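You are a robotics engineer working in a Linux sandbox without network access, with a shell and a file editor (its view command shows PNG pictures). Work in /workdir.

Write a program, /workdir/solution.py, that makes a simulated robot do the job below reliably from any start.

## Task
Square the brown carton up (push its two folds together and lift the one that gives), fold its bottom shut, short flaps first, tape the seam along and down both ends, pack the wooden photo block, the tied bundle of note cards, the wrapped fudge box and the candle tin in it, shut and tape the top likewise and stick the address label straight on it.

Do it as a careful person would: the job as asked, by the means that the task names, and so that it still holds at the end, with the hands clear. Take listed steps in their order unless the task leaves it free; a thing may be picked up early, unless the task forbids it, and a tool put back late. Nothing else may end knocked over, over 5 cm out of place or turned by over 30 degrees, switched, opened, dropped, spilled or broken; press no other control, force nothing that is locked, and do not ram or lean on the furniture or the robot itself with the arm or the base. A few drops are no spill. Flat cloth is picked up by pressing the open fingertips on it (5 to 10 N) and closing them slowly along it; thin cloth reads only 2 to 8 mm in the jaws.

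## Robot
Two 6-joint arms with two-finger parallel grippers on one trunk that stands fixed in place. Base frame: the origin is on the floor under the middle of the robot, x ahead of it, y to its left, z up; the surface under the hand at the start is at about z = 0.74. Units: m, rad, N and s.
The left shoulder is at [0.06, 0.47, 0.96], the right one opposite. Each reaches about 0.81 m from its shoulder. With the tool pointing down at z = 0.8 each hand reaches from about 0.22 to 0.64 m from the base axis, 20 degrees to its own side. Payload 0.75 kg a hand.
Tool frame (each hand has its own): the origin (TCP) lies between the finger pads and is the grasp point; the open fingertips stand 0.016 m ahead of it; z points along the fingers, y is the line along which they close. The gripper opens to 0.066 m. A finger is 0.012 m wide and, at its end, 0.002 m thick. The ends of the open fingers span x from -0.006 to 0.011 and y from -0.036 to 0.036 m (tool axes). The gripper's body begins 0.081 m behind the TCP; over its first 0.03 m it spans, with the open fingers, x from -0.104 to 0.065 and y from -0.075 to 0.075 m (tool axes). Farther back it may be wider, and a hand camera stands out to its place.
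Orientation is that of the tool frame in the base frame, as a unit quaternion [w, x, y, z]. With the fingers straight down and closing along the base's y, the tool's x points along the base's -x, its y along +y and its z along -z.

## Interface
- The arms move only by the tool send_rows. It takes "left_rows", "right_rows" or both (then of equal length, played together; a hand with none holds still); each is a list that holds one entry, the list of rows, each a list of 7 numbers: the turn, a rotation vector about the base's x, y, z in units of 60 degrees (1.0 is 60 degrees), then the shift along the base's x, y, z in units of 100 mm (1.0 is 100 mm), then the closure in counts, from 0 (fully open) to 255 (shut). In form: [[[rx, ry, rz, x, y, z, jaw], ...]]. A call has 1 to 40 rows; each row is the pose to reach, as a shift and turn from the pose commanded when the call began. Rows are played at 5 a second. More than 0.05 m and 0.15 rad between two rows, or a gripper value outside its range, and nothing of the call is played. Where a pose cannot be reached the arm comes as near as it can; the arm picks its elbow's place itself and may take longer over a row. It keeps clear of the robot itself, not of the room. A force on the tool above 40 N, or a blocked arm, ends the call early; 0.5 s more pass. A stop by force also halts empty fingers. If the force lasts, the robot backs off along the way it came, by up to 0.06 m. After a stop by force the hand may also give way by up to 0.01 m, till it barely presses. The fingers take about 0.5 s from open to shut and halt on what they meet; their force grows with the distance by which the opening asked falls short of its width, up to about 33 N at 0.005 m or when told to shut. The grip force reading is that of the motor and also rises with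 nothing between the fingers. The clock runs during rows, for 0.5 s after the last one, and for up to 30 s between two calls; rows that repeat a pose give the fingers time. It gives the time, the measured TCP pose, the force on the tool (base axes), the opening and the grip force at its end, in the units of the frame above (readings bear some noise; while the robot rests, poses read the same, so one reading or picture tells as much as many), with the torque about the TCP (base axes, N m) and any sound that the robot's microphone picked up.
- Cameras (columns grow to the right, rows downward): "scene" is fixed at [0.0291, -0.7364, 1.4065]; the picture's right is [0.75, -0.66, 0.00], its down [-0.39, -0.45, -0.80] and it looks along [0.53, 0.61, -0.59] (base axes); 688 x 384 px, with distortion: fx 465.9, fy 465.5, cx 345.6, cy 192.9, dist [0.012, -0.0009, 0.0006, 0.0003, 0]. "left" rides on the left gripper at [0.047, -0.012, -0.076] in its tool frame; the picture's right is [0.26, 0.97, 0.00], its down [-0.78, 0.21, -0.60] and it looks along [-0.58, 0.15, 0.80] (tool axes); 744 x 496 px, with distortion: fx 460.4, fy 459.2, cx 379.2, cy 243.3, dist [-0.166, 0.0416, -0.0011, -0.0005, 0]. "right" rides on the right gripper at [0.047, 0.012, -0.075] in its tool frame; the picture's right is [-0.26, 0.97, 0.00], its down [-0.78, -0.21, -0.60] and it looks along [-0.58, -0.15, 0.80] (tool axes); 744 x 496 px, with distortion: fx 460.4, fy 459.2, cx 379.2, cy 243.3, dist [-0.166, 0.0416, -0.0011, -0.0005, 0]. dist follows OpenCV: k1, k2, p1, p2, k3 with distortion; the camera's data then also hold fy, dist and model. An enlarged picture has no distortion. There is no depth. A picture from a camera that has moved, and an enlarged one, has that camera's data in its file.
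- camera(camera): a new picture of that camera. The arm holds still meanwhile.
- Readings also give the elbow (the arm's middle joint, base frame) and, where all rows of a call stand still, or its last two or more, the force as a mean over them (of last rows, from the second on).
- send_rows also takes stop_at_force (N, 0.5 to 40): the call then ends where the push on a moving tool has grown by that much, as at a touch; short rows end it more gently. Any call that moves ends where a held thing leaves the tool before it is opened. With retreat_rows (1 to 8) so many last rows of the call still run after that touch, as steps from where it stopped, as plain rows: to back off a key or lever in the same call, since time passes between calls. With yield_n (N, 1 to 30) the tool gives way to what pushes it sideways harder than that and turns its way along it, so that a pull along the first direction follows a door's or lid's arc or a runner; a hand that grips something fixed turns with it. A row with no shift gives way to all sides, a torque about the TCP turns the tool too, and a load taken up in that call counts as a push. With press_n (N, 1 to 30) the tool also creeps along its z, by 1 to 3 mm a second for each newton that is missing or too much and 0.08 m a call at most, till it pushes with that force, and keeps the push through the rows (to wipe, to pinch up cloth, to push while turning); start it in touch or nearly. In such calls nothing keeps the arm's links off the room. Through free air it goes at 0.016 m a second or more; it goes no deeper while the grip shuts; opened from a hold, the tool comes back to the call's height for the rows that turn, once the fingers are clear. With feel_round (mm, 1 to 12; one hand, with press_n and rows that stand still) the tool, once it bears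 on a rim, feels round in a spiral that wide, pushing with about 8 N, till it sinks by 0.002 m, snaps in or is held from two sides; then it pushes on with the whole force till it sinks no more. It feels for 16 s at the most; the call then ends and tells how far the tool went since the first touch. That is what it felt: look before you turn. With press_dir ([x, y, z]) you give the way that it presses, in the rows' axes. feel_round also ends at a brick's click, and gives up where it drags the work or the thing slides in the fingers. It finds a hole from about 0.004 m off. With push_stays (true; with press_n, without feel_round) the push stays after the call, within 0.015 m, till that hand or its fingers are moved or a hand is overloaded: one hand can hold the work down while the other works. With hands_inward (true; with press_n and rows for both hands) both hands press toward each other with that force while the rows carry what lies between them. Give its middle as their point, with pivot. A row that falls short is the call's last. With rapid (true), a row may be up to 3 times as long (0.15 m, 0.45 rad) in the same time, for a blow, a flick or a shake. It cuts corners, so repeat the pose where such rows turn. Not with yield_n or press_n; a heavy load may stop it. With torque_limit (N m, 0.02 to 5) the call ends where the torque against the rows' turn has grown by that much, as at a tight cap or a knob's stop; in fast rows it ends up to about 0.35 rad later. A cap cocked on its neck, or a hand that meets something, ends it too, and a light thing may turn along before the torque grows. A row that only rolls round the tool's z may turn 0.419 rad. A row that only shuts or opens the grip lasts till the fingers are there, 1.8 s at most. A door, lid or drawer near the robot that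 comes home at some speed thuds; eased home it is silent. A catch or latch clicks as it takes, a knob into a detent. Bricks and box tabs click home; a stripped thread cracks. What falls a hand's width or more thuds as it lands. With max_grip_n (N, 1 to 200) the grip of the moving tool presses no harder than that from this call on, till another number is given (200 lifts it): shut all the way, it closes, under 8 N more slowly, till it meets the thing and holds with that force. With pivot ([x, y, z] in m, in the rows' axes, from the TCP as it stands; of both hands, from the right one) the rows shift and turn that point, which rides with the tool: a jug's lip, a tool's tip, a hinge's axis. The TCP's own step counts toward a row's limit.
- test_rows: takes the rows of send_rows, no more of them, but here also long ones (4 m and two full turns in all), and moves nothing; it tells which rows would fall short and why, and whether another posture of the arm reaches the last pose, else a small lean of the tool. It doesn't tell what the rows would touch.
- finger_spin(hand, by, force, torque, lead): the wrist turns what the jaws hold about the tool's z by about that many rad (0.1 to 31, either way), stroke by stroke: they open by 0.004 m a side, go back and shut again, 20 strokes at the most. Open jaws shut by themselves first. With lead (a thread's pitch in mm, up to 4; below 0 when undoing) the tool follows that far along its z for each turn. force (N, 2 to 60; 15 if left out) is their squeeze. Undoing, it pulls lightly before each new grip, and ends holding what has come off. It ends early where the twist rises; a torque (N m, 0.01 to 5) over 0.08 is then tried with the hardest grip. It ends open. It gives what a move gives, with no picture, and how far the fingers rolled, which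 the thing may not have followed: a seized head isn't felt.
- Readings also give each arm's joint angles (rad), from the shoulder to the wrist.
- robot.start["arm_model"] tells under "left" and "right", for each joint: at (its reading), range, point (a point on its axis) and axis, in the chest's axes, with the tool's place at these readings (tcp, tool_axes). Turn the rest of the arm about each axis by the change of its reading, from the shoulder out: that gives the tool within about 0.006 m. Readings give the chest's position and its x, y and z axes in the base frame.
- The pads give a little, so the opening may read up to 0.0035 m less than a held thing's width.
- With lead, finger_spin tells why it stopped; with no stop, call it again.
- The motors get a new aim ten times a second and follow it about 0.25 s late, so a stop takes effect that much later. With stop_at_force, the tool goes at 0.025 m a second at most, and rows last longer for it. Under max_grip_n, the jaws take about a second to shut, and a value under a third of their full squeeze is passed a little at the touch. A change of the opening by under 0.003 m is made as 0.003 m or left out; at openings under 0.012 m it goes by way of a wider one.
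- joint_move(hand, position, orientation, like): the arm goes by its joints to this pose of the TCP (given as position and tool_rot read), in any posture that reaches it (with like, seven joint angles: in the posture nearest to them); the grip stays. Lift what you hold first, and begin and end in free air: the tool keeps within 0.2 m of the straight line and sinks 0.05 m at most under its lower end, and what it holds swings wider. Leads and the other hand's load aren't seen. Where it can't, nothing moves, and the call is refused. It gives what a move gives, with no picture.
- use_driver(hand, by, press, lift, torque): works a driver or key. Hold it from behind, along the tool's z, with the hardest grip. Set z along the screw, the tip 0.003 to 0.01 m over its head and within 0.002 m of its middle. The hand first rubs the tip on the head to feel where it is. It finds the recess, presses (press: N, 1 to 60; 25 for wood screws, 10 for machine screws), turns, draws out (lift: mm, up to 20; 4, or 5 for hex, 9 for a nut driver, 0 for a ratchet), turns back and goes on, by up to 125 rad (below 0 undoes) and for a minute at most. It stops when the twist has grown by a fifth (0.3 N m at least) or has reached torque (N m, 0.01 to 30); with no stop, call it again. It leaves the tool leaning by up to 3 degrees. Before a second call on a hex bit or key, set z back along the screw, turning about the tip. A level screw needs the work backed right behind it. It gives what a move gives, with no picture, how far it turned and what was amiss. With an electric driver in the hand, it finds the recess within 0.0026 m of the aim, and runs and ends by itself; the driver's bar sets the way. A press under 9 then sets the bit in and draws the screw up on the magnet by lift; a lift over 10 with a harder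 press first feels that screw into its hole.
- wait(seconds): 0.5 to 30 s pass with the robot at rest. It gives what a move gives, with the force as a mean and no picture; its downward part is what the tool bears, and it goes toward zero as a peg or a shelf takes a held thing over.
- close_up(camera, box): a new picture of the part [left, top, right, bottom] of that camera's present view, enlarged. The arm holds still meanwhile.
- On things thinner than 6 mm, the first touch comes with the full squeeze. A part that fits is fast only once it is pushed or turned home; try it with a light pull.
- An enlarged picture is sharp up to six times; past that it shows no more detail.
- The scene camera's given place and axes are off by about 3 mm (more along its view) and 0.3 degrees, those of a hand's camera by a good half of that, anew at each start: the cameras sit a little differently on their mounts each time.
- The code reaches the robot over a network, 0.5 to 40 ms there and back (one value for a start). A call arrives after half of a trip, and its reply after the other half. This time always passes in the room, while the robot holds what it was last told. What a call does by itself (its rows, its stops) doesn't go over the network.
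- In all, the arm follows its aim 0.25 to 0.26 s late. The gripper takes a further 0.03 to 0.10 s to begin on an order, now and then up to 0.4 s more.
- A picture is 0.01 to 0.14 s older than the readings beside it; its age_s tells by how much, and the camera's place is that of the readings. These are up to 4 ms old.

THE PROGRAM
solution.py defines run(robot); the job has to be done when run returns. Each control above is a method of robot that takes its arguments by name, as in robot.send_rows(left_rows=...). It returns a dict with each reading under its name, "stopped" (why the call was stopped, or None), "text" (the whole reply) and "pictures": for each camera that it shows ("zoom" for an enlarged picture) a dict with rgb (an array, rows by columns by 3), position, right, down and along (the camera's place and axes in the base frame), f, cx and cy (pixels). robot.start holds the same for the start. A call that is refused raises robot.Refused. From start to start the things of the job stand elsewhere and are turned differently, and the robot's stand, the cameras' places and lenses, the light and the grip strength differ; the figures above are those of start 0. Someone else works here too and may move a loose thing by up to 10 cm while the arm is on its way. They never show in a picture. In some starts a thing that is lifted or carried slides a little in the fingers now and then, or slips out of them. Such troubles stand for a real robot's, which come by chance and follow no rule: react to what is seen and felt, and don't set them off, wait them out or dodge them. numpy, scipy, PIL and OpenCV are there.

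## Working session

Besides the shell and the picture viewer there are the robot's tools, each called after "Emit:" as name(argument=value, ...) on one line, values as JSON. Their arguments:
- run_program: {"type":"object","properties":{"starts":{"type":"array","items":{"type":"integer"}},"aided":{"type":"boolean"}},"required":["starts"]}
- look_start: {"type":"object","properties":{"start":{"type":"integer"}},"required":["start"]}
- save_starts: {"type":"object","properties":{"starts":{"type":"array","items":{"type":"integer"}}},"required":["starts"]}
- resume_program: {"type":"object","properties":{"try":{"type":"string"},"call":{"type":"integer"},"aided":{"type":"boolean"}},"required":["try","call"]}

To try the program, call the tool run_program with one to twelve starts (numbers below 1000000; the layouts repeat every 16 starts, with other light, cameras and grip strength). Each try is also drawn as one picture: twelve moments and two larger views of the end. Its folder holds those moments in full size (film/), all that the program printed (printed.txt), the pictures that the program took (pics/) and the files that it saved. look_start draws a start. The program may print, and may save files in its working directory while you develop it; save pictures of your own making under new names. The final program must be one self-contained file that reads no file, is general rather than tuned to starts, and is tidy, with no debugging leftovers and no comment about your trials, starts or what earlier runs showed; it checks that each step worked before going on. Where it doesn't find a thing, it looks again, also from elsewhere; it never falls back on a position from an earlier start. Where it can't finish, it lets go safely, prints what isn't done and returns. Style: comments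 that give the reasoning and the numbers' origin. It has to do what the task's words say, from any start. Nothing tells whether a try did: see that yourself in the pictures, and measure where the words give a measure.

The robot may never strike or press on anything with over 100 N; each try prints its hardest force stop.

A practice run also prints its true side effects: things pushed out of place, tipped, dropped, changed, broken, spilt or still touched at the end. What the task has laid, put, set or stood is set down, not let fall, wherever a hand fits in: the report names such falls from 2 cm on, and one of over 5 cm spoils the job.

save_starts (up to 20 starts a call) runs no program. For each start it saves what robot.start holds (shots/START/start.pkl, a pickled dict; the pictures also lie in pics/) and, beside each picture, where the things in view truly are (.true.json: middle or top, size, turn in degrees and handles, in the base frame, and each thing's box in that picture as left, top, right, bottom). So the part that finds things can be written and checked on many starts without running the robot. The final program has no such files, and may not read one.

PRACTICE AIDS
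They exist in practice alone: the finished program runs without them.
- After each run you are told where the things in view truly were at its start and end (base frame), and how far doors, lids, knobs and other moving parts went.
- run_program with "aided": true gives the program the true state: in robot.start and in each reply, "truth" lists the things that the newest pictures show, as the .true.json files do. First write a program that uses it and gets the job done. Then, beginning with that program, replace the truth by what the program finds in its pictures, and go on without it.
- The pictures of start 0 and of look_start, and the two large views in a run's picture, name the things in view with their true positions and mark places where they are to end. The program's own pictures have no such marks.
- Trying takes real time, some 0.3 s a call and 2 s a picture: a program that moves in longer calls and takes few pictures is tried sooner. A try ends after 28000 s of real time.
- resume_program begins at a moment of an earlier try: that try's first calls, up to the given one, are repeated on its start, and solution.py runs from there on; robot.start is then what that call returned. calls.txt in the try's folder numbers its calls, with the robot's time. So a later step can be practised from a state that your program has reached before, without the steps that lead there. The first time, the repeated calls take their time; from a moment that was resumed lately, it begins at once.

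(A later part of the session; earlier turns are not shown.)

```bash
cd /workdir; cat src/j_carton.py
```

```text
PUSH_LINE = -0.02  # the folds are pushed here, a little toward the bottom flaps, so that the hands end high enough
HOOK = vec(0, -OPEN / 2, TIP)  # the open right hand works with this fingertip


def at_left_fold(x, z):
    return hand_at((x, PUSH_LINE, z), -30, 0, -X)


def at_right_fold(x, z):
    """The lean lifts the other finger 19 mm, clear of the carton."""
    return hand_at((x, PUSH_LINE, z), 17, 0, -X) @ pose((0, OPEN / 2, 0))


def diagonal(corner):
    """The distance between the two folds when the walls meet at this angle (degrees)."""
    return math.sqrt(0.2 ** 2 + 0.14 ** 2 + 2 * 0.2 * 0.14 * math.cos(corner * DEG))


def by_the_folds(stance, extra=0.005, hook=OPEN / 2):
    """Both tool poses that hold the open carton between the fingertips, by its two folds.

    A stance is: the corner's angle; the middle's x, y, z; the diagonal's yaw and slope; the roll about it; how far
    each hand leans off it within the carton's section; how far both lean along the folds. Angles are in degrees.
    """
    corner, x, y, z, *angles = stance
    yaw, slope, roll, lean_left, lean_right, rise = np.multiply(angles, DEG)
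    M = pose((x, y, z), rot_z(yaw) @ rot_y(-slope) @ rot_x(-roll))
    half = (diagonal(corner) + extra) / 2
    left, right = (M @ at_tip(side * half * X, rot_y(-side * lean) @ rot_z(-side * rise) @ aim(-side * X, side * Z))
                   for side, lean in ((-1, lean_left), (1, lean_right)))
    return left, right @ pose((0, hook, 0))


OVERBENT = 133  # held at this angle, the corners spring back to a little over square


def standing(corner, x, y, yaw, height=0.0):
    """The stance with the carton standing on its top flaps, or that much higher."""
    return vec(corner, x, y, TABLE + 0.118 - PUSH_LINE + height, yaw, 0, 90, 0, 0, 8)


def standing_up(spot):
    """The stances from just off the table to upright above it.

    Only its own spring keeps the carton between the fingertips. That fades while the creases rest, so they are bent
    on all the way.
    """
    x, y, yaw = spot[0], spot[1] + 0.02, spot[3] / DEG
    return [vec(62, x, y, TABLE + 0.1, -90, 0, 0, 50, 45, 0), vec(70, x, y, TABLE + 0.195, -90, 0, 20, 15, 15, 0),
            standing(84, x, y, -90, 0.057), standing(92, x, y, yaw, 0.04)]


def box_in_stance(stance):
    box = Box((0, 0, 0), RIM_BOTTOM_UP)
    box.corner = stance[0] * DEG
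    box.place = vec(stance[1], stance[2], stance[4] * DEG - box.to_fold)
    return box


def squaring_sweep(bench, spot):
    F, stances = on_table(*spot[:3]), standing_up(spot)
    stances += [standing(corner, *stances[-1][[1, 2, 4]]) for corner in (OVERBENT, 65)]
    pairs = [(F @ at_left_fold(-0.184, 0), F @ at_right_fold(0.184, 0)),
             (F @ at_left_fold(-0.17, 0), F @ at_right_fold(0.11, 0.115))]
    pairs += [by_the_folds(a + (b - a) * s) for a, b in zip(stances, stances[1:]) for s in (0, 0.5, 1)]
    hands = [hand for left, right in pairs for hand in (Hand(bench.left, left), Hand(bench.right, right, OPEN))]
    return Sweep(hands, put(bench.flat.parts, F) + bench.solids(map(box_in_stance, stances[-2:])))


def choose_flat_spot(bench):
    """x, y and yaw of the flat carton, and the yaw of its diagonal once it stands."""
    options = [(2 * abs(x - bench.front - 0.13) + (y + 0.3) + abs(turn) / 200 + abs(yaw + 75) / 300, (x, y, (turn - 90) * DEG, yaw * DEG))
               for x in bench.front + vec(0.11, 0.13, 0.15, 0.17) for y in np.arange(-0.3, -0.04, 0.02)
               for turn in (-10, 0, 10) for yaw in (-85, -75, -65)]
    return choose(options, lambda spot: squaring_sweep(bench, spot).merit(bench.fixtures()), "squaring the carton")


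def see_flat(bench):
    middle = bench.flat.T[:3, 3]
    bench.confirm(bench.flat, bench.view([bench.right], bench.flat, middle, vec(-0.25, -0.1, 1), 0.38))


def drag_flat(bench):
    """Press the open fingertips on the flat carton and draw it to where both hands get at its folds."""
    flat, arm, place = bench.flat, bench.right, bench.spots["flat"][:3]
    if not is_at(flat, place):
        holds = [(lean / 100, [Hand(arm, hand_at((0, 0, 0.006), 0, -lean, closing), OPEN)])
                 for lean in (0, 10, 20) for closing in (X, -X)]
        (hand,), stations = plan_shove(bench, flat, place, holds)
        bench.park(bench.left)
        see_flat(bench)
        bench.travel(arm, shifted(flat.T @ hand.T, 0.04 * Z), jaw=OPEN)
        arm.push = -10 * Z
        bench.go(arm, flat.T @ hand.T, step=0.01)
        shove(bench, flat, [hand], stations)
        arm.push = np.zeros(3)
        bench.shift(arm, 0.05 * Z)
    see_flat(bench)
    if not is_at(flat, place, 1.5):
        raise Failed("the flat carton doesn't follow the fingers")


def lift_fold(bench):
    """Push the folds together. The right one gives: it is led up along its arc till the walls stand at 55 degrees."""
    left, right, F = bench.left, bench.right, bench.flat.T
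    bench.travel(left, F @ at_left_fold(-0.182, 0.06), jaw=SHUT)
    bench.travel(right, F @ at_right_fold(0.182, 0.06), jaw=OPEN)
    bench.both(F @ at_left_fold(-0.182, 0.001), F @ at_right_fold(0.182, 0.005), step=0.01)
    # Only a push on the upper of the two layers lifts the fold, so the height is felt right here.
    bench.feel(right, -Z)
    level = apply(right.pose, HOOK)[2] - TABLE + 0.0078
    bench.go(right, F @ at_right_fold(0.182, level + 0.008), step=0.008)
    bench.go(right, F @ at_right_fold(0.182, level), step=0.008)
    bench.settle(right, within=0.0005)
    bench.both(F @ at_left_fold(-0.172, 0.001), F @ at_right_fold(0.168, level), step=0.004)
    right.push_at = HOOK
    left.push, right.push = F[:3, :3] @ vec(22, 0, -2), F[:3, :3] @ vec(-22, 0, 0)
    bench.both(left.goal, right.goal)
    crease = apply(inv(F), left.tip)[0] + 0.2015  # between the long wall, which stays down, and the one that rises
    for start, end, force in ((2, 10, 22), (10, 20, 14), (20, 35, 8), (35, 55, 3)):
        middle = (start + end) / 2 * DEG
        right.push = -force * F[:3, :3] @ vec(math.cos(middle), 0, math.sin(middle))
        left.push = F[:3, :3] @ vec(force * math.cos(middle), 0, -2)
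        arc = [F @ at_right_fold(crease + 0.138 * math.cos(a), CARD + 0.138 * math.sin(a))
               for a in np.linspace(start, end, (end - start) // 3 + 1)[1:] * DEG]
        bench.play({left: [left.goal], right: arc})
    left.push = right.push = np.zeros(3)


def change_stance(bench, a, b, hands, steps=14):
    """hands(stance) gives both tool poses."""
    pairs = [hands(a + (b - a) * s) for s in np.linspace(0, 1, steps + 1)[1:]]
    bench.play(dict(zip(bench.arms, zip(*pairs))))


def overbend(bench, stance, hands, clear):
    """Squeeze the standing carton along its diagonal, let the creases yield, and go back to the angle `clear`."""
    bent = np.r_[OVERBENT, stance[1:]]
    change_stance(bench, stance, bent, hands)
    bench.call("wait", seconds=6)
    change_stance(bench, bent, np.r_[clear, stance[1:]], hands)
    bench.both(*(shifted(arm.goal, 0.15 * Z) for arm in bench.arms))


def open_carton(bench):
    """Open the carton, stand it bottom up and bend its corners."""
    left, right, spot = bench.left, bench.right, bench.spots["flat"]
    make_room(bench, squaring_sweep(bench, spot))
    bench.attempt(drag_flat)
    lift_fold(bench)
    a, b = left.tip, apply(right.pose, HOOK)
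    way = unit(b - a)
    hands = functools.partial(by_the_folds, extra=np.linalg.norm(b - a) - diagonal(55))
    slope = math.asin(way[2]) / DEG
    stances = [vec(55, *(a + b) / 2, math.atan2(way[1], way[0]) / DEG, slope, 0, 60 + slope, 73 - slope, 0)]
    stances += standing_up(spot)
    for a, b in zip(stances, stances[1:]):
        change_stance(bench, a, b, hands)
    # The carton may have slid down between the fingertips, so the hands sink only until it stands.
    stance, free = stances[-1], left.lag[2] + right.lag[2]
    for _ in range(5):
        stance = stance + np.r_[2, 0, 0, -0.008, np.zeros(6)]
        bench.both(*hands(stance))
        if left.lag[2] + right.lag[2] - free > 0.011:
            break
    overbend(bench, stance, hands, 65)
    right.push_at = vec(0, 0, TIP)
    lying, bench.flat.place, bench.box = bench.flat.place, None, box_in_stance(np.r_[92, stance[1:]])
    try:
        bench.see_box(0.04)
    except Failed:
        bench.flat.place, bench.box = lying, None
        raise


def astride(stance):
    """Both hands end-on to the folds, with a fingertip 0.01 m to either side. A sharper edge goes deeper between them."""
    return by_the_folds(stance, -2 * np.interp(stance[0], (45, 90, OVERBENT), (0.016, 0.005, -0.0015)), 0)


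def true_up(bench):
    """Bend the corners again unless they stand a little over square; they creep back by some 3 degrees more."""
    box = bench.box
    if box.corner < 91 * DEG:
        stance = standing(box.corner / DEG, *box.place[:2], (box.place[2] + box.to_fold) / DEG)
        outside = [T @ pose(-0.025 * Z) for T in astride(stance)]
        for arm, T in zip(bench.arms, outside):
            bench.travel(arm, shifted(T, 0.05 * Z), jaw=0.02)
        bench.both(*outside)
        bench.settle(*bench.arms)
        bench.both(*astride(stance), step=0.008)
        overbend(bench, stance, astride, 55)
        bench.box = box_in_stance(np.r_[92, stance[1:]])
        bench.see_box()
        if bench.box.corner < 89.5 * DEG:
            raise Failed("the carton springs back out of square")


def square_up(bench):
    bench.attempt(open_carton, tries=2)
    bench.attempt(true_up)


def pull_box(bench, place):
    """Pinch the right short flap, which stands up, and slide the box to a place."""
    box, arm = bench.box, bench.right
    if not is_at(box, place):
        holds = [(abs(lean - 10) / 100, [Hand(arm, hand_at((LONG, 0, box.rim + 0.036), 0, -lean, closing), 0.04)])
                 for lean in (0, 10, 20) for closing in (X, -X)]
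        (hand,), stations = plan_shove(bench, box, place, holds)
        bench.park(bench.left)
        bench.travel(arm, shifted(box.T @ hand.T, 0.06 * Z), jaw=0.04)
        bench.go(arm, box.T @ hand.T, step=0.015)
        bench.grip(arm, SHUT, max_grip_n=200)
        if 0.0007 < arm.width < 0.007:
            shove(bench, box, [hand], stations)
        bench.grip(arm, 0.03)
        bench.shift(arm, 0.06 * Z)
        bench.see_box()
    if not is_at(box, place):
        raise Failed("the box doesn't follow the fingers")


# The flaps' angles, and the pushes that their creases take there at 0.05 m out.
SHORT_FOLD = [(0, 6), (16, 8), (33, 8), (50, 9), (67, 9), (84, 8), (98, 7), (110, 6), (122, 6), (134, 6), (145, 6), (155, 6)]
LONG_FOLD = [(-55, 5), (-45, 5), (-33, 6), (-20, 6), (-5, 6), (10, 6), (25, 8), (40, 9), (55, 10), (68, 9), (80, 8), (90, 6)]
SPREADING = [(0, -5), (-13, -7), (-26, -7), (-39, -7), (-52, -7), (-65, -7), (-78, -7), (-90, -6), (-98, -6), (-105, -5)]


def beside_flap(crease, rim, angle, out, off):
    """How far from the box's middle and how high a point lies that is `out` along a flap and `off` outside it."""
    a = angle * DEG
    return crease - out * math.sin(a) + off * math.cos(a), rim + out * math.cos(a) + off * math.sin(a)


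def on_short_flap(rim, side, angle):
    """The hands stand upright in the end, with just room for both; the camera is kept off the long flap."""
    x, z = beside_flap(0.098, rim - 0.004, angle, np.interp(angle, (45, 90, 140), (0.056, 0.042, 0.04)), 0.006)
    return hand_at((side * x, 0.015, z), side * np.interp(angle, (0, 90, 130, 150), (40, 30, 16, 8)), -6, -X)


def on_long_flap(rim, side, angle):
    """The left hand has the far flap. A flap that is spread wide is taken by its edge, with the finger's flank."""
    y, z = beside_flap(0.069, rim, angle, np.interp(angle, (-70, -25), (0.062, 0.055)), np.interp(angle, (-70, -25), (0.018, 0.006)))
    return hand_at((side * np.interp(angle, (50, 90), (0, 0.008)), -side * y, z), side * 35, -side * 33, side * Y)


def in_long_flap(rim, side, angle):
    y, z = beside_flap(0.069, rim, angle, 0.052, -0.006)
    return hand_at((0, -side * y, z), side * np.interp(angle, (-90, 0), (10, 24)), side * np.interp(angle, (-90, 0), (-10, 0)), -side * Y)


OFF_FLAP = pose(-0.07 * Z)  # the hands come and go along their own axes, which lean away from the flaps


def flap_sweep(bench, box, on_flap, angles):
    """The hands come at the first of the angles."""
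    hands = [Hand(arm, box.T @ on_flap(box.rim, side, a)) for a in angles for arm, side in zip(bench.arms, (-1, 1))]
    return Sweep(hands + [hand._replace(T=hand.T @ OFF_FLAP) for hand in hands[:2]], box.solids + [FOOT.moved(box.T)])


def turn_flaps(bench, on_flap, outward, start, stages, back):
    """Both hands turn two facing flaps at once, so that the box stays put, and hold them till the creases yield.

    `outward` points to the right hand's flap; the stages are (angle, push) pairs, a row each. They are played in one
    quick go: an open box that is squeezed end to end for some seconds creeps out of square and slips away.
    """
    B, rim, sides = bench.box.T, bench.box.rim, dict(zip(bench.arms, (-1, 1)))

    def arc(stages):
        paths = {arm: [arm.goal] for arm in sides}
        for (arm, side), (a, _) in itertools.product(sides.items(), stages):
            T = B @ on_flap(rim, side, a)
            paths[arm].append(T if arm.ease(T) > 0 else paths[arm][-1])  # at the end of its reach a hand stays
        paths = {arm: path[1:] for arm, path in paths.items()}
        pushes = {arm: [-push * B[:3, :3] @ (side * outward * math.cos(a * DEG) + Z * math.sin(a * DEG))
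                        for a, push in stages] for arm, side in sides.items()}
        bench.play(paths, pushes=pushes)

    for arm, side in sides.items():
        bench.travel(arm, B @ on_flap(rim, side, start) @ OFF_FLAP, jaw=SHUT)
    bench.both(*(B @ on_flap(rim, side, start) for side in sides.values()), step=0.015)
    # Up to where the flaps stand there is nothing to push yet.
    arc([(a, push * np.clip(abs(a - start) / 30 - 0.4, 0, 1)) for a, push in stages if (a - start) * push > 0])
    bench.call("wait", seconds=6)
    arc([(a, 0) for a in np.linspace(stages[-1][0], back, 11)[1:]])
    bench.both(*(arm.goal @ OFF_FLAP for arm in sides))


def fold_short_flaps(bench):
    """A crease keeps about 0.6 of the angle at which it was held, so the flaps are pushed well into the box."""
    box = bench.box
    turn_flaps(bench, on_short_flap, X, box.flaps[:2].min() / DEG - 16, SHORT_FOLD, 60)
    box.flaps[:2] = 89 * DEG
    bench.see_box(loose=(0, 1))
    if box.flaps[:2].min() < 84 * DEG:
        raise Failed("the short flaps spring back")


def fold_long_flaps(bench):
    """These can't go past flat, so they come back to about 50 degrees: far enough to be pressed shut from above."""
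    box = bench.box
    turn_flaps(bench, on_long_flap, -Y, box.flaps[2:].min() / DEG - 15, LONG_FOLD, 30)
    box.flaps[2:] = 50 * DEG
    bench.see_box(loose=(2, 3))
    if box.flaps[2:].min() < 38 * DEG:
        raise Failed("the long flaps spring back")


def spread_long_flaps(bench):
    """The hand's camera and bracket need the room when it reaches to the box's floor."""
    box = bench.box
    pull_box(bench, bench.spots["work"])
    turn_flaps(bench, in_long_flap, -Y, box.flaps[2:].max() / DEG + 12, SPREADING, -30)
    box.flaps[2:] = -60 * DEG
    bench.see_box(loose=(2, 3))
    if box.flaps[2:].max() > -42 * DEG:
        raise Failed("the long flaps don't stay open")


def clamp(bench, hands, out, push):
    """Close in on the box from opposite sides, the right hand from the direction `out`. All is in the box's axes."""
    B = bench.box.T
    for hand, side in zip(hands, (-1, 1)):
        bench.travel(hand.arm, B @ shifted(hand.T, 0.018 * side * out + 0.05 * Z), jaw=OPEN)
    for off, step in ((0.018, 0.02), (0.004, 0.007)):
        bench.both(*(B @ shifted(hand.T, off * side * out) for hand, side in zip(hands, (-1, 1))), step=step)
    bench.left.push, bench.right.push = push * B[:3, :3] @ out, -push * B[:3, :3] @ out
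    bench.both(*(B @ hand.T for hand in hands), step=0.002)


def unclamp(bench):
    out = unit(bench.left.push)
    bench.left.push = bench.right.push = np.zeros(3)
    for d, step in ((0.002 * out, 0.002), (0.016 * out, 0.008)):
        bench.both(shifted(bench.left.goal, -d), shifted(bench.right.goal, d), step=step)
    bench.both(*(shifted(arm.goal, 0.06 * Z) for arm in bench.arms))


def at_corner(box, out, tilt, camera):
    """An open hand that straddles an upright edge of the shut box from the direction `out`, a fingertip on either wall."""
    between = np.sign(out) * (vec(LONG, WIDE, 0) + CARD / 2 - OPEN / 2 * np.abs(out[[1, 0, 2]]))
    way = -out * math.cos(tilt * DEG) - Z * math.sin(tilt * DEG)
    return at_tip(between + 0.005 * out + (box.top - 0.024) * Z, aim(way, camera * cross(Z, out)))


def corner_holds(bench, box):
    """Pairs (cost, hands) that cage the box by opposite corners, for a finger's back finds no grip on card."""
    return [(abs(60 - tilt) / 100 + (45 - abs(angle)) / 100,
             [Hand(arm, at_corner(box, side * heading(angle * DEG), tilt, camera), OPEN)
              for arm, side, camera in zip(bench.arms, (-1, 1), cameras)])
            for angle in (-45, -30, 30, 45) for tilt in (50, 60, 72) for cameras in itertools.product((-1, 1), repeat=2)]


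def slide_box(bench, place):
    """Slide the shut box between both hands; in stages, if no one hold is within reach all the way."""
    box = bench.box
    for _ in range(4):
        if is_at(box, place):
            return
        try:
            hands, stations = plan_shove(bench, box, place, corner_holds(bench, box))
        except NoRoom:
            hands, stations = plan_shove(bench, box, (box.place + place) / 2, corner_holds(bench, box))
        clamp(bench, hands, -unit(hands[1].T[:3, 2] * (X + Y)), 3)
        shove(bench, box, hands, stations)
        unclamp(bench)
        bench.see_box()
    if not is_at(box, place):
        raise Failed("the box doesn't follow the hands")


def caging_merit(bench, box):
    return max(Sweep(hand._replace(T=box.T @ hand.T) for hand in hands).merit(bench.fixtures())
               for _, hands in corner_holds(bench, box))


# Turning over: the hands' height, the roll about the line between them, and their tilt, which keeps the brackets
# and then the cameras off the table. The box's corners swing 0.127 m from that line.
TURNING = [(0.105, 0, 8), (0.145, 0, 5), (0.145, 90, 0), (0.145, 180, -5), (0.08, 180, -8), (0.064, 180, -8)]


def turning_hands(place, height, roll, tilt):
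    """Both hands, open, with the fingertips end-on against the end walls."""
    M = on_table(*place, height) @ pose(R=rot_x(roll * DEG))
    return [M @ at_tip(side * (LONG + CARD / 2) * X, aim(-vec(side * math.cos(tilt * DEG), 0, math.sin(tilt * DEG)), side * Y))
            for side in (-1, 1)]


def turning_sweep(bench, place):
    B, hands = on_table(*place), []
    for stage in TURNING + [(0.145, 45, 3), (0.145, 135, -3)]:
        for arm, side, T in zip(bench.arms, (-1, 1), turning_hands(place, *stage)):
            hands += [Hand(arm, shifted(T, off * side * B[:3, 0]), OPEN) for off in (0, 0.02)]
    return Sweep(hands, [block(-LONG, LONG, -WIDE - 0.015, WIDE + 0.015, 0, 0.06).moved(B),
                         block(-LONG, LONG, -0.127, 0.127, 0.06, 0.23).moved(B)])


def turn_over(bench):
    """Take the box between both hands by its end walls, roll it half a turn and set it on its taped bottom."""
    bench.attempt(slide_box, bench.spots["turn"])
    box = bench.box
    make_room(bench, turning_sweep(bench, box.place))
    clamp(bench, [Hand(arm, inv(box.T) @ T) for arm, T in zip(bench.arms, turning_hands(box.place, *TURNING[0]))], X, 8)
    for a, b in zip(TURNING, TURNING[1:]):
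        stages = np.linspace(a, b, 15 if a[1] != b[1] else 7)[1:]
        bench.play(dict(zip(bench.arms, zip(*(turning_hands(box.place, *stage) for stage in stages)))))
    bench.box = Box(box.place, RIM_UPRIGHT)
    unclamp(bench)
    bench.see_box(loose=range(4))
```

```bash
cd /workdir; cat src/k_tape.py src/l_pack.py
```

```text
ROLLER = vec(0, 0, GUN_AXIS)
GUN_GRIP = at_tip(vec(-0.185, 0.031, GUN_AXIS - 0.017), aim(-Z, -Y))  # on the handle, as near the roll as there is room
GUN_LOAD = 0.6
HANDLE = 0.022

# The roller's way in the box's axes: x, height over the top, the gun's slant, and the face that it presses on. Its
# radius is 0.012 m. A stop is given twice where a face is first met. On the far wall the slant keeps the blade off the
# tape; it bites at about -42 degrees, and with the roller any lower the roll would meet the box's edge before that.
FACES = {None: 0 * X, "near": -X, "top": -Z, "far": X}
UP_THE_END = [(0.14, -0.055, 25, None), (0.1155, -0.055, 25, "near"), (0.1155, -0.055, 25, "near"),
              (0.1155, -0.03, 25, "near"), (0.1155, -0.002, 25, "near")]
ONTO_THE_TOP = [(0.116, 0.022, 25, None), (0.095, 0.022, 20, None), (0.095, 0.012, 20, "top"), (0.095, 0.012, 20, "top"),
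                (0.06, 0.012, 10, "top"), (0.03, 0.012, 3, "top")]
ACROSS_AND_DOWN = [(-0.01, 0.012, -12, "top"), (-0.05, 0.012, -31, "top"), (-0.094, 0.012, -55, "top"),
                   (-0.124, 0.013, -58, None), (-0.124, -0.004, -58, None), (-0.1155, -0.004, -58, "far"),
                   (-0.1155, -0.004, -58, "far"), (-0.1155, -0.028, -58, "far"), (-0.1155, -0.053, -56, "far")]
CUTTING = [(-0.1155, z, slant, "far") for z, last in ((-0.051, -30), (-0.042, -30), (-0.032, -26))
           for slant in range(-50, last + 1, 4)]
AWAY = [(-0.14, -0.05, -38, None), (-0.16, 0.04, -15, None), (-0.05, 0.09, 0, None)]
ROLLER_PUSH = 6  # the tape takes from about 4 N on
READY, SHOWING = (0.2, -0.04, 0, None), (0.19, 0.03, 0, None)
TAPE_WEB = block(0, 0.089, -0.0002, 0.0002, -0.024, 0.024).moved(pose((-0.009, -0.006, GUN_AXIS), rot_z(122 * DEG)))


def gun_at(box, x, z, slant, *_):
    """The gun's pose with its roller over the seam's line. At no slant the handle points straight up."""
    u = -vec(math.sin(slant * DEG), 0, math.cos(slant * DEG))
    return box.T @ pose((x, 0, box.top + z), np.column_stack([u, cross(-Y, u), -Y])) @ pose(-ROLLER)


def holding_seam(box, z):
    """The left hand's open fingers press both long flaps down, at the end that is taped last."""
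    return box.T @ hand_at((-0.06, 0, box.top + z), -20, 0, Y)


def holding_margin(box, x, z):
    """The left hand presses beside the tape's track, leaning out of the gun's way."""
    return box.T @ hand_at((x, 0.057, box.top + z), -15, 40, vec(-1, -0.3, 0))


def gun_sweep(bench, poses):
    return Sweep((Hand(bench.right, G @ GUN_GRIP, HANDLE, True) for G in poses),
                 (part.moved(G) for G in poses for part in bench.gun.parts))


def taping_sweep(bench, box):
    holds = [holding_seam(box, 0), holding_seam(box, 0.07), holding_margin(box, -0.04, 0), holding_margin(box, -0.13, 0.05)]
    return Sweep(Hand(bench.left, T, OPEN) for T in holds) + gun_sweep(
        bench, [gun_at(box, *stop) for stop in [READY] + (UP_THE_END + ONTO_THE_TOP + ACROSS_AND_DOWN)[::2] + CUTTING[5:6] + AWAY])


def raising(lying, ready, x, y, roll):
    """The gun's poses from lying to hanging ready; x, y is where the grip is while the gun is tipped up.

    Held level, it would twist in the fingers, so its nose stays on the table until it hangs steeply. It is first
    swung to point left, and the hand rolls a little, as that is the way which the wrist's range allows.
    """
    grip, yaw, poses = apply(lying, GUN_GRIP[:3, 3]), place_of(lying)[2], []
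    for s in np.linspace(0, 1, 25):
        up = np.interp(s, (0.06, 0.3, 1), (0, 12, 63))
        R = (rot_z(np.interp(s, (0, 0.3, 1), (yaw, 0.45 * yaw + 55 * DEG, 100 * DEG))) @ rot_y(up * DEG) @
             rot_x(-roll * DEG * max(0, 1 - up / 30)))
        p = grip + vec(x - grip[0], y - grip[1], 0) * min(1, 2 * s) - R @ GUN_GRIP[:3, 3]
        if up:
            p[2] = TABLE - 0.008 * R[2, 0]
        poses.append(pose(p, R))
    a, b = apply(poses[-1], GUN_GRIP[:3, 3]), apply(ready, GUN_GRIP[:3, 3])
    turn = math.atan2(ready[1, 2], ready[0, 2]) % (2 * math.pi) - 100 * DEG
    for s in np.linspace(0, 1, 25)[1:]:
        R = rot_z(100 * DEG + turn * s) @ rot_y((63 + 27 * min(1, 2 * s)) * DEG)
        poses.append(pose(a + (b - a) * s + 0.04 * math.sin(math.pi * s) * Z - R @ GUN_GRIP[:3, 3], R))
    return poses


def plan_raising(bench, box):
    arm, ready = bench.right, gun_at(box, *READY)
    solids = [solid.grown(-0.005) for solid in bench.fixtures(bench.gun)] + box.solids

    def merit(option):
        poses = raising(bench.gun.T, ready, *option)
        first = arm.chain.ik(poses[0] @ GUN_GRIP, True)
        # The forearm's roll starts near its limit, which has to be the one that it then turns away from.
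        return -1 if first is None or first[3] < 0 else gun_sweep(bench, poses[:8] + poses[8::3]).merit(solids, ease=0.06)

    options = [(abs(x - 0.42) + abs(y + 0.48) + roll / 50, (x, y, roll))
               for x in (0.38, 0.42) for y in (-0.48, -0.52, -0.57) for roll in (3, 5, 7.5, 10, 13, 16)]
    return choose(options, merit, "raising the tape gun")


def take_gun(bench):
    gun, arm, box = bench.gun, bench.right, bench.box
    bench.confirm(gun, bench.view([arm], gun, apply(gun.T, (-0.14, 0.04, 0.03)), vec(-0.15, 0, 1), 0.33))
    way = raising(gun.T, gun_at(box, *READY), *plan_raising(bench, box))
    make_room(bench, gun_sweep(bench, way[::2]))
    T = way[0] @ GUN_GRIP
    bench.travel(arm, shifted(T, 0.07 * Z), flip=True, jaw=OPEN)
    bench.settle(arm)
    bench.go(arm, T, step=0.012)
    if arm.lag[2] < 0.006:
        bench.grip(arm, SHUT, max_grip_n=200)
    if abs(arm.width - HANDLE) > 0.005:
        bench.grip(arm, OPEN)
        bench.shift(arm, 0.08 * Z)
        raise Failed("the fingers miss the tape gun's handle")
    bench.hold(arm, gun, GUN_GRIP, 0)
    bench.gun_way = way
    move_gun(bench, range(1, len(way)))


def move_gun(bench, stations):
    """Along a part of the gun's way. The hand bears none of the weight at first, then some, then all."""
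    arm = bench.right
    for share, group in itertools.groupby(stations, lambda k: (k >= 2) + (k >= 25)):
        arm.load = GUN_LOAD * share / 2
        bench.play({arm: [bench.gun_way[k] @ arm.grasp for k in group]})


def return_gun(bench):
    """Lay the gun back where it was, by the way it came."""
    arm, way = bench.right, bench.gun_way
    # Only a slide along the handle lasts; a turn in the fingers is undone as the gun comes to lie.
    arm.carry(bench.gun, shifted(GUN_GRIP, (arm.grasp - GUN_GRIP)[0, 3] * X), arm.load)
    station = int(np.argmin([np.dot(gap(arm.goal, G @ arm.grasp), (1, 0.2)) for G in way]))
    bench.travel(arm, way[station] @ arm.grasp, flip=True)
    move_gun(bench, range(station, -1, -1))
    bench.release(arm, OPEN)
    bench.shift(arm, 0.08 * Z, step=0.015)
    bench.park(arm)


def see_gun(bench):
    """The gun turns and slides a little in the fingers, and its tape takes only within 0.01 m of the seam's line."""
    box, arm, gun = bench.box, bench.right, bench.gun
    bench.go(arm, gun_at(box, *SHOWING) @ arm.grasp)
    G, grip = arm.pose @ inv(arm.grasp), arm.grasp[:3, 3]
    pictures = [bench.view([bench.left], gun, apply(G, (-0.06, 0.02, GUN_AXIS)), box.T[:3, :3] @ way, 0.3)
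                for way in ((-1, 0, 0.5), (-1, -0.6, 0.6))]

    def moved(p):
        return pose(grip + p[:3], rot(p[3:])) @ pose(-grip)

    fits = [Fit(pictures, lambda p: put(gun.parts + [TAPE_WEB], G @ moved(p)), (slide, 0, 0, 0, turn * DEG, 0),
                (0.015, 0.003, 0.005, 0.04, 0.1, 0.04)) for slide in (0, 0.01, 0.02, 0.03) for turn in range(-9, 10, 3)]
    fit = max(fits, key=lambda fit: fit.support)
    if fit.support < 0.55:
        raise Failed("the tape gun can't be made out in the hand")
    # A hanging gun may not follow a turn of the hand, so the hand is only shifted.
    arm.carry(gun, shifted(arm.grasp, ROLLER - apply(moved(fit.p), ROLLER)), GUN_LOAD)
    arm.held_width = arm.width
    bench.go(arm, gun_at(box, *READY) @ arm.grasp)


def roll_tape(bench, stops, misses):
    """Tells whether tape was heard coming off the roll.

    `misses` tells for each face how far beyond its model the roller comes to rest; it is learnt on the way.
    """
    arm, box, ripping = bench.right, bench.box, False
    roller = arm.push_at = apply(inv(arm.grasp), ROLLER)
    for x, z, slant, face in stops:
        way = box.T[:3, :3] @ FACES[face]
        arm.push = ROLLER_PUSH * way
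        bench.go(arm, shifted(gun_at(box, x, z, slant), misses[face] * way) @ arm.grasp, step=0.008)
        ripping |= "rip" in bench.heard
        beyond = (apply(arm.pose, roller) - apply(arm.goal, roller)) @ way
        if arm.width > arm.held_width + 0.0018:  # the handle prises the jaws open, so the roller does bear
            beyond = min(beyond, 0)
        misses[face] = np.clip(misses[face] + 0.8 * beyond, -0.012, 0.02)
    return ripping


def lay_tape(bench):
    """The left hand holds the flaps shut while the right one rolls tape up one end, along the seam and down the other."""
    left, box, misses = bench.left, bench.box, dict.fromkeys(FACES, 0.0)
    bench.see_box(arms=[left])
    see_gun(bench)
    bench.travel(left, holding_seam(box, 0.07), jaw=OPEN)
    left.push = -14 * Z
    bench.go(left, holding_seam(box, 0.002), step=0.006)
    if not roll_tape(bench, UP_THE_END, misses):
        roll_tape(bench, [(0.15, -0.002, 25, None), READY], misses)
        left.relax()
        bench.go(left, holding_seam(box, 0.07))
        raise Failed("the tape doesn't take on the box's end")
    box.flaps[:] = 90 * DEG
    roll_tape(bench, ONTO_THE_TOP, misses)
    # The tape now keeps the flaps down. The left hand makes way, but still has to hold the box against the tape's pull.
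    left.relax()
    bench.go(left, holding_seam(box, 0.03), shifted(holding_seam(box, 0.05), box.T[:3, :3] @ vec(-0.07, 0.03, 0)))
    bench.swing(left, holding_margin(box, -0.13, 0.05))
    bench.go(left, holding_margin(box, -0.04, 0.03), jaw=SHUT)
    left.push = -14 * Z
    bench.go(left, holding_margin(box, -0.04, 0.002), step=0.008)
    roll_tape(bench, ACROSS_AND_DOWN, misses)
    for stop in CUTTING:
        roll_tape(bench, [stop], misses)
        if "snap" in bench.heard:
            break
    roll_tape(bench, AWAY[:2], misses)
    left.relax()
    bench.shift(left, box.T[:3, :3] @ vec(0, 0.04, 0.04))
    bench.park(left)
    roll_tape(bench, AWAY[2:], misses)
    bench.right.relax()
    box.taped = True


def check_tape(bench):
    """Tape has to show on both sides of the seam all along it, and down to 0.04 m under the top on both ends."""
    box = bench.box
    pictures = bench.see_box(loose=(2, 3))
    if not box.taped:
        raise Failed("the tape doesn't hold the flaps down")
    parts = {"seam": patch(-0.09, 0.09, -0.006, 0.006, box.top, 10, 2)}
    for arm, side, name in zip(bench.arms, (-1, 1), ("far end", "near end")):
        parts[name] = vec(*[(side * (LONG + CARD / 2), y, box.top - z) for y in (-0.006, 0.006) for z in (0.015, 0.028, 0.04)])
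        way = box.T[:3, :3] @ vec(1.3 * side, -0.3, 1)
        pictures.append(bench.view([arm], box, apply(box.T, parts[name].mean(0)), way, 0.3))
    for name, points in parts.items():
        taped = False
        for picture in pictures:
            # The tape's colour is up to three times as deep as that of the card on either side; less where it glares.
            rows = apply(box.T, [points + y * Y for y in (0, -0.048, 0.048)])
            uv, seen = picture.pixels(rows)
            depth = np.linalg.norm(sample(picture.chroma, uv), axis=2)
            hidden = box.solids[0].grown(-0.001).hides(picture.eye, rows[0])
            taped = taped | (seen.all(0) & ~hidden & (depth[0] > 1.15 * depth[1:].max(0)))
        if taped.mean() < 0.8:
            raise Failed(f"the tape isn't on the {name}")


def tape_once(bench):
    if not is_at(bench.box, bench.spots["work"], 3):
        slide_box(bench, bench.spots["work"])
    make_room(bench, taping_sweep(bench, bench.box))
    bench.park(bench.left)
    take_gun(bench)
    lay_tape(bench)
    return_gun(bench)
    check_tape(bench)


def tape_seam(bench):
    bench.attempt(tape_once, tries=5)


FLOOR = 0.0075  # the box's floor is two layers of card
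# Where each ware is set down in the box, and the end that it is then pushed to. The hand's rail fits between the
# short flaps only near the middle. The two low wares go to the ends, where the short flaps dip in when they are folded.
SLOTS = [((-0.018, 0), -1), ((0.012, 0), 1), ((0, 0.032), 0), ((0, -0.036), 0)]


def in_box(x, y, z, lean=0):
    """The hand reaching into the box, with its camera toward the robot."""
    return at_tip(vec(x, y, FLOOR + z), aim(-Z, -X) @ rot_y(lean * DEG))


def way_in(box, ware, slot, lean):
    """Down into the box nearer its middle, so that the ware can't catch on the rim, then over to the slot."""
    x, y = slot
    return [box.T @ in_box(x, y * share, ware.grip_level + z, lean) for share, z in ((0.6, 0.13), (0.6, 0.055), (1, 0.043), (1, 0))]


def packing_sweep(bench, box):
    hands = [Hand(bench.right, T, OPEN) for ware, (slot, _) in zip(bench.wares, SLOTS) for T in way_in(box, ware, slot, 0)]
    return Sweep(hands, box.solids + [FOOT.moved(box.T)])


def push_to_end(bench, ware, x, end):
    """The shut fingers go down behind the ware and open, which pushes it on beyond where the hand could go."""
    arm, B = bench.right, bench.box.T
    behind = x - end * (ware.width / 2 + 0.008)
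    bench.go(arm, B @ in_box(behind, 0, 0.042), jaw=SHUT)
    bench.settle(arm)
    bench.go(arm, B @ in_box(behind, 0, 0.0095), step=0.01)
    bench.go(arm, B @ in_box(end * 0.008, 0, 0.0095), step=0.005)
    for jaw in (0.022, 0.044, OPEN, 0.055):
        bench.grip(arm, jaw)
    bench.go(arm, B @ in_box(0, 0, 0.045))


def pack(bench, ware, slot, end):
    arm, box = bench.right, bench.box
    if ware.place is None:  # it has slipped out over the box and lies in it
        return
    bench.see_box()
    leans = [(abs(lean) / 100, lean) for lean in (0, -5, 5, -10, 10)]
    lean = choose(leans, lambda lean: Sweep(Hand(arm, T, OPEN) for T in way_in(box, ware, slot, lean)).merit(
        [solid.grown(-0.003) for solid in box.solids], 0.012), f"packing the {ware.name}")
    holds = [pose(-FLOOR * Z, rot_z(turn * DEG)) @ in_box(0, 0, ware.grip_level, lean) for turn in range(0, 360, 30 if ware.round else 180)]

    def best_hold(place):
        return max(((grasp_merit(bench, arm, ware, on_table(*place) @ G), G) for G in holds), key=lambda pair: pair[0])

    if best_hold(ware.place)[0] < 0.6:  # then it is first brought within the right hand's reach
        near = vec(bench.front + 0.07, box.place[1] + 0.22)
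        places = free_places(bench, ware, np.zeros((0, 3)), lambda p: 2 * np.linalg.norm(p[:, :2] - near, axis=1))
        move_ware(bench, ware, places, lambda place: best_hold(place)[0])
    pick_up(bench, arm, ware, best_hold(ware.place)[1])
    way = way_in(box, ware, slot, lean)
    bench.travel(arm, way[0])
    bench.settle(arm)
    bench.go(arm, *way[1:3], step=0.015)
    on_floor = put_down(bench, arm, way[3], on_top=True)
    ware.place = None
    if end and on_floor:
        push_to_end(bench, ware, slot[0], end)
    bench.go(arm, way[1], way[0])


def find_fallen(bench, ware):
    """A ware that slipped out over the open box is looked for in there first."""
    box = bench.box
    if box and box.rim == RIM_UPRIGHT and clearance(ware.T[None, :3, 3], [FOOT.moved(box.T)]) < 0.03:
        picture = bench.view([bench.right], ware, apply(box.T, FLOOR * Z), Z, 0.34)
        inside = ware.moved(pose(FLOOR * Z))
        if inside.find([picture], box.place[:2] - 0.08, box.place[:2] + 0.08):
            if clearance(inside.T[None, :3, 3], [FOOT.moved(box.T)]) <= 0:
                ware.place = None
    if ware.place is not None:
        bench.seek(ware)
    ware.fallen = False


def open_up(bench):
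    bench.attempt(spread_long_flaps)
    bench.attempt(pull_box, bench.spots["pack"])
    bench.wanted = np.zeros((0, 3))


def pack_all(bench):
    for ware, slot in zip(bench.wares, SLOTS):
        bench.attempt(pack, ware, *slot)
```

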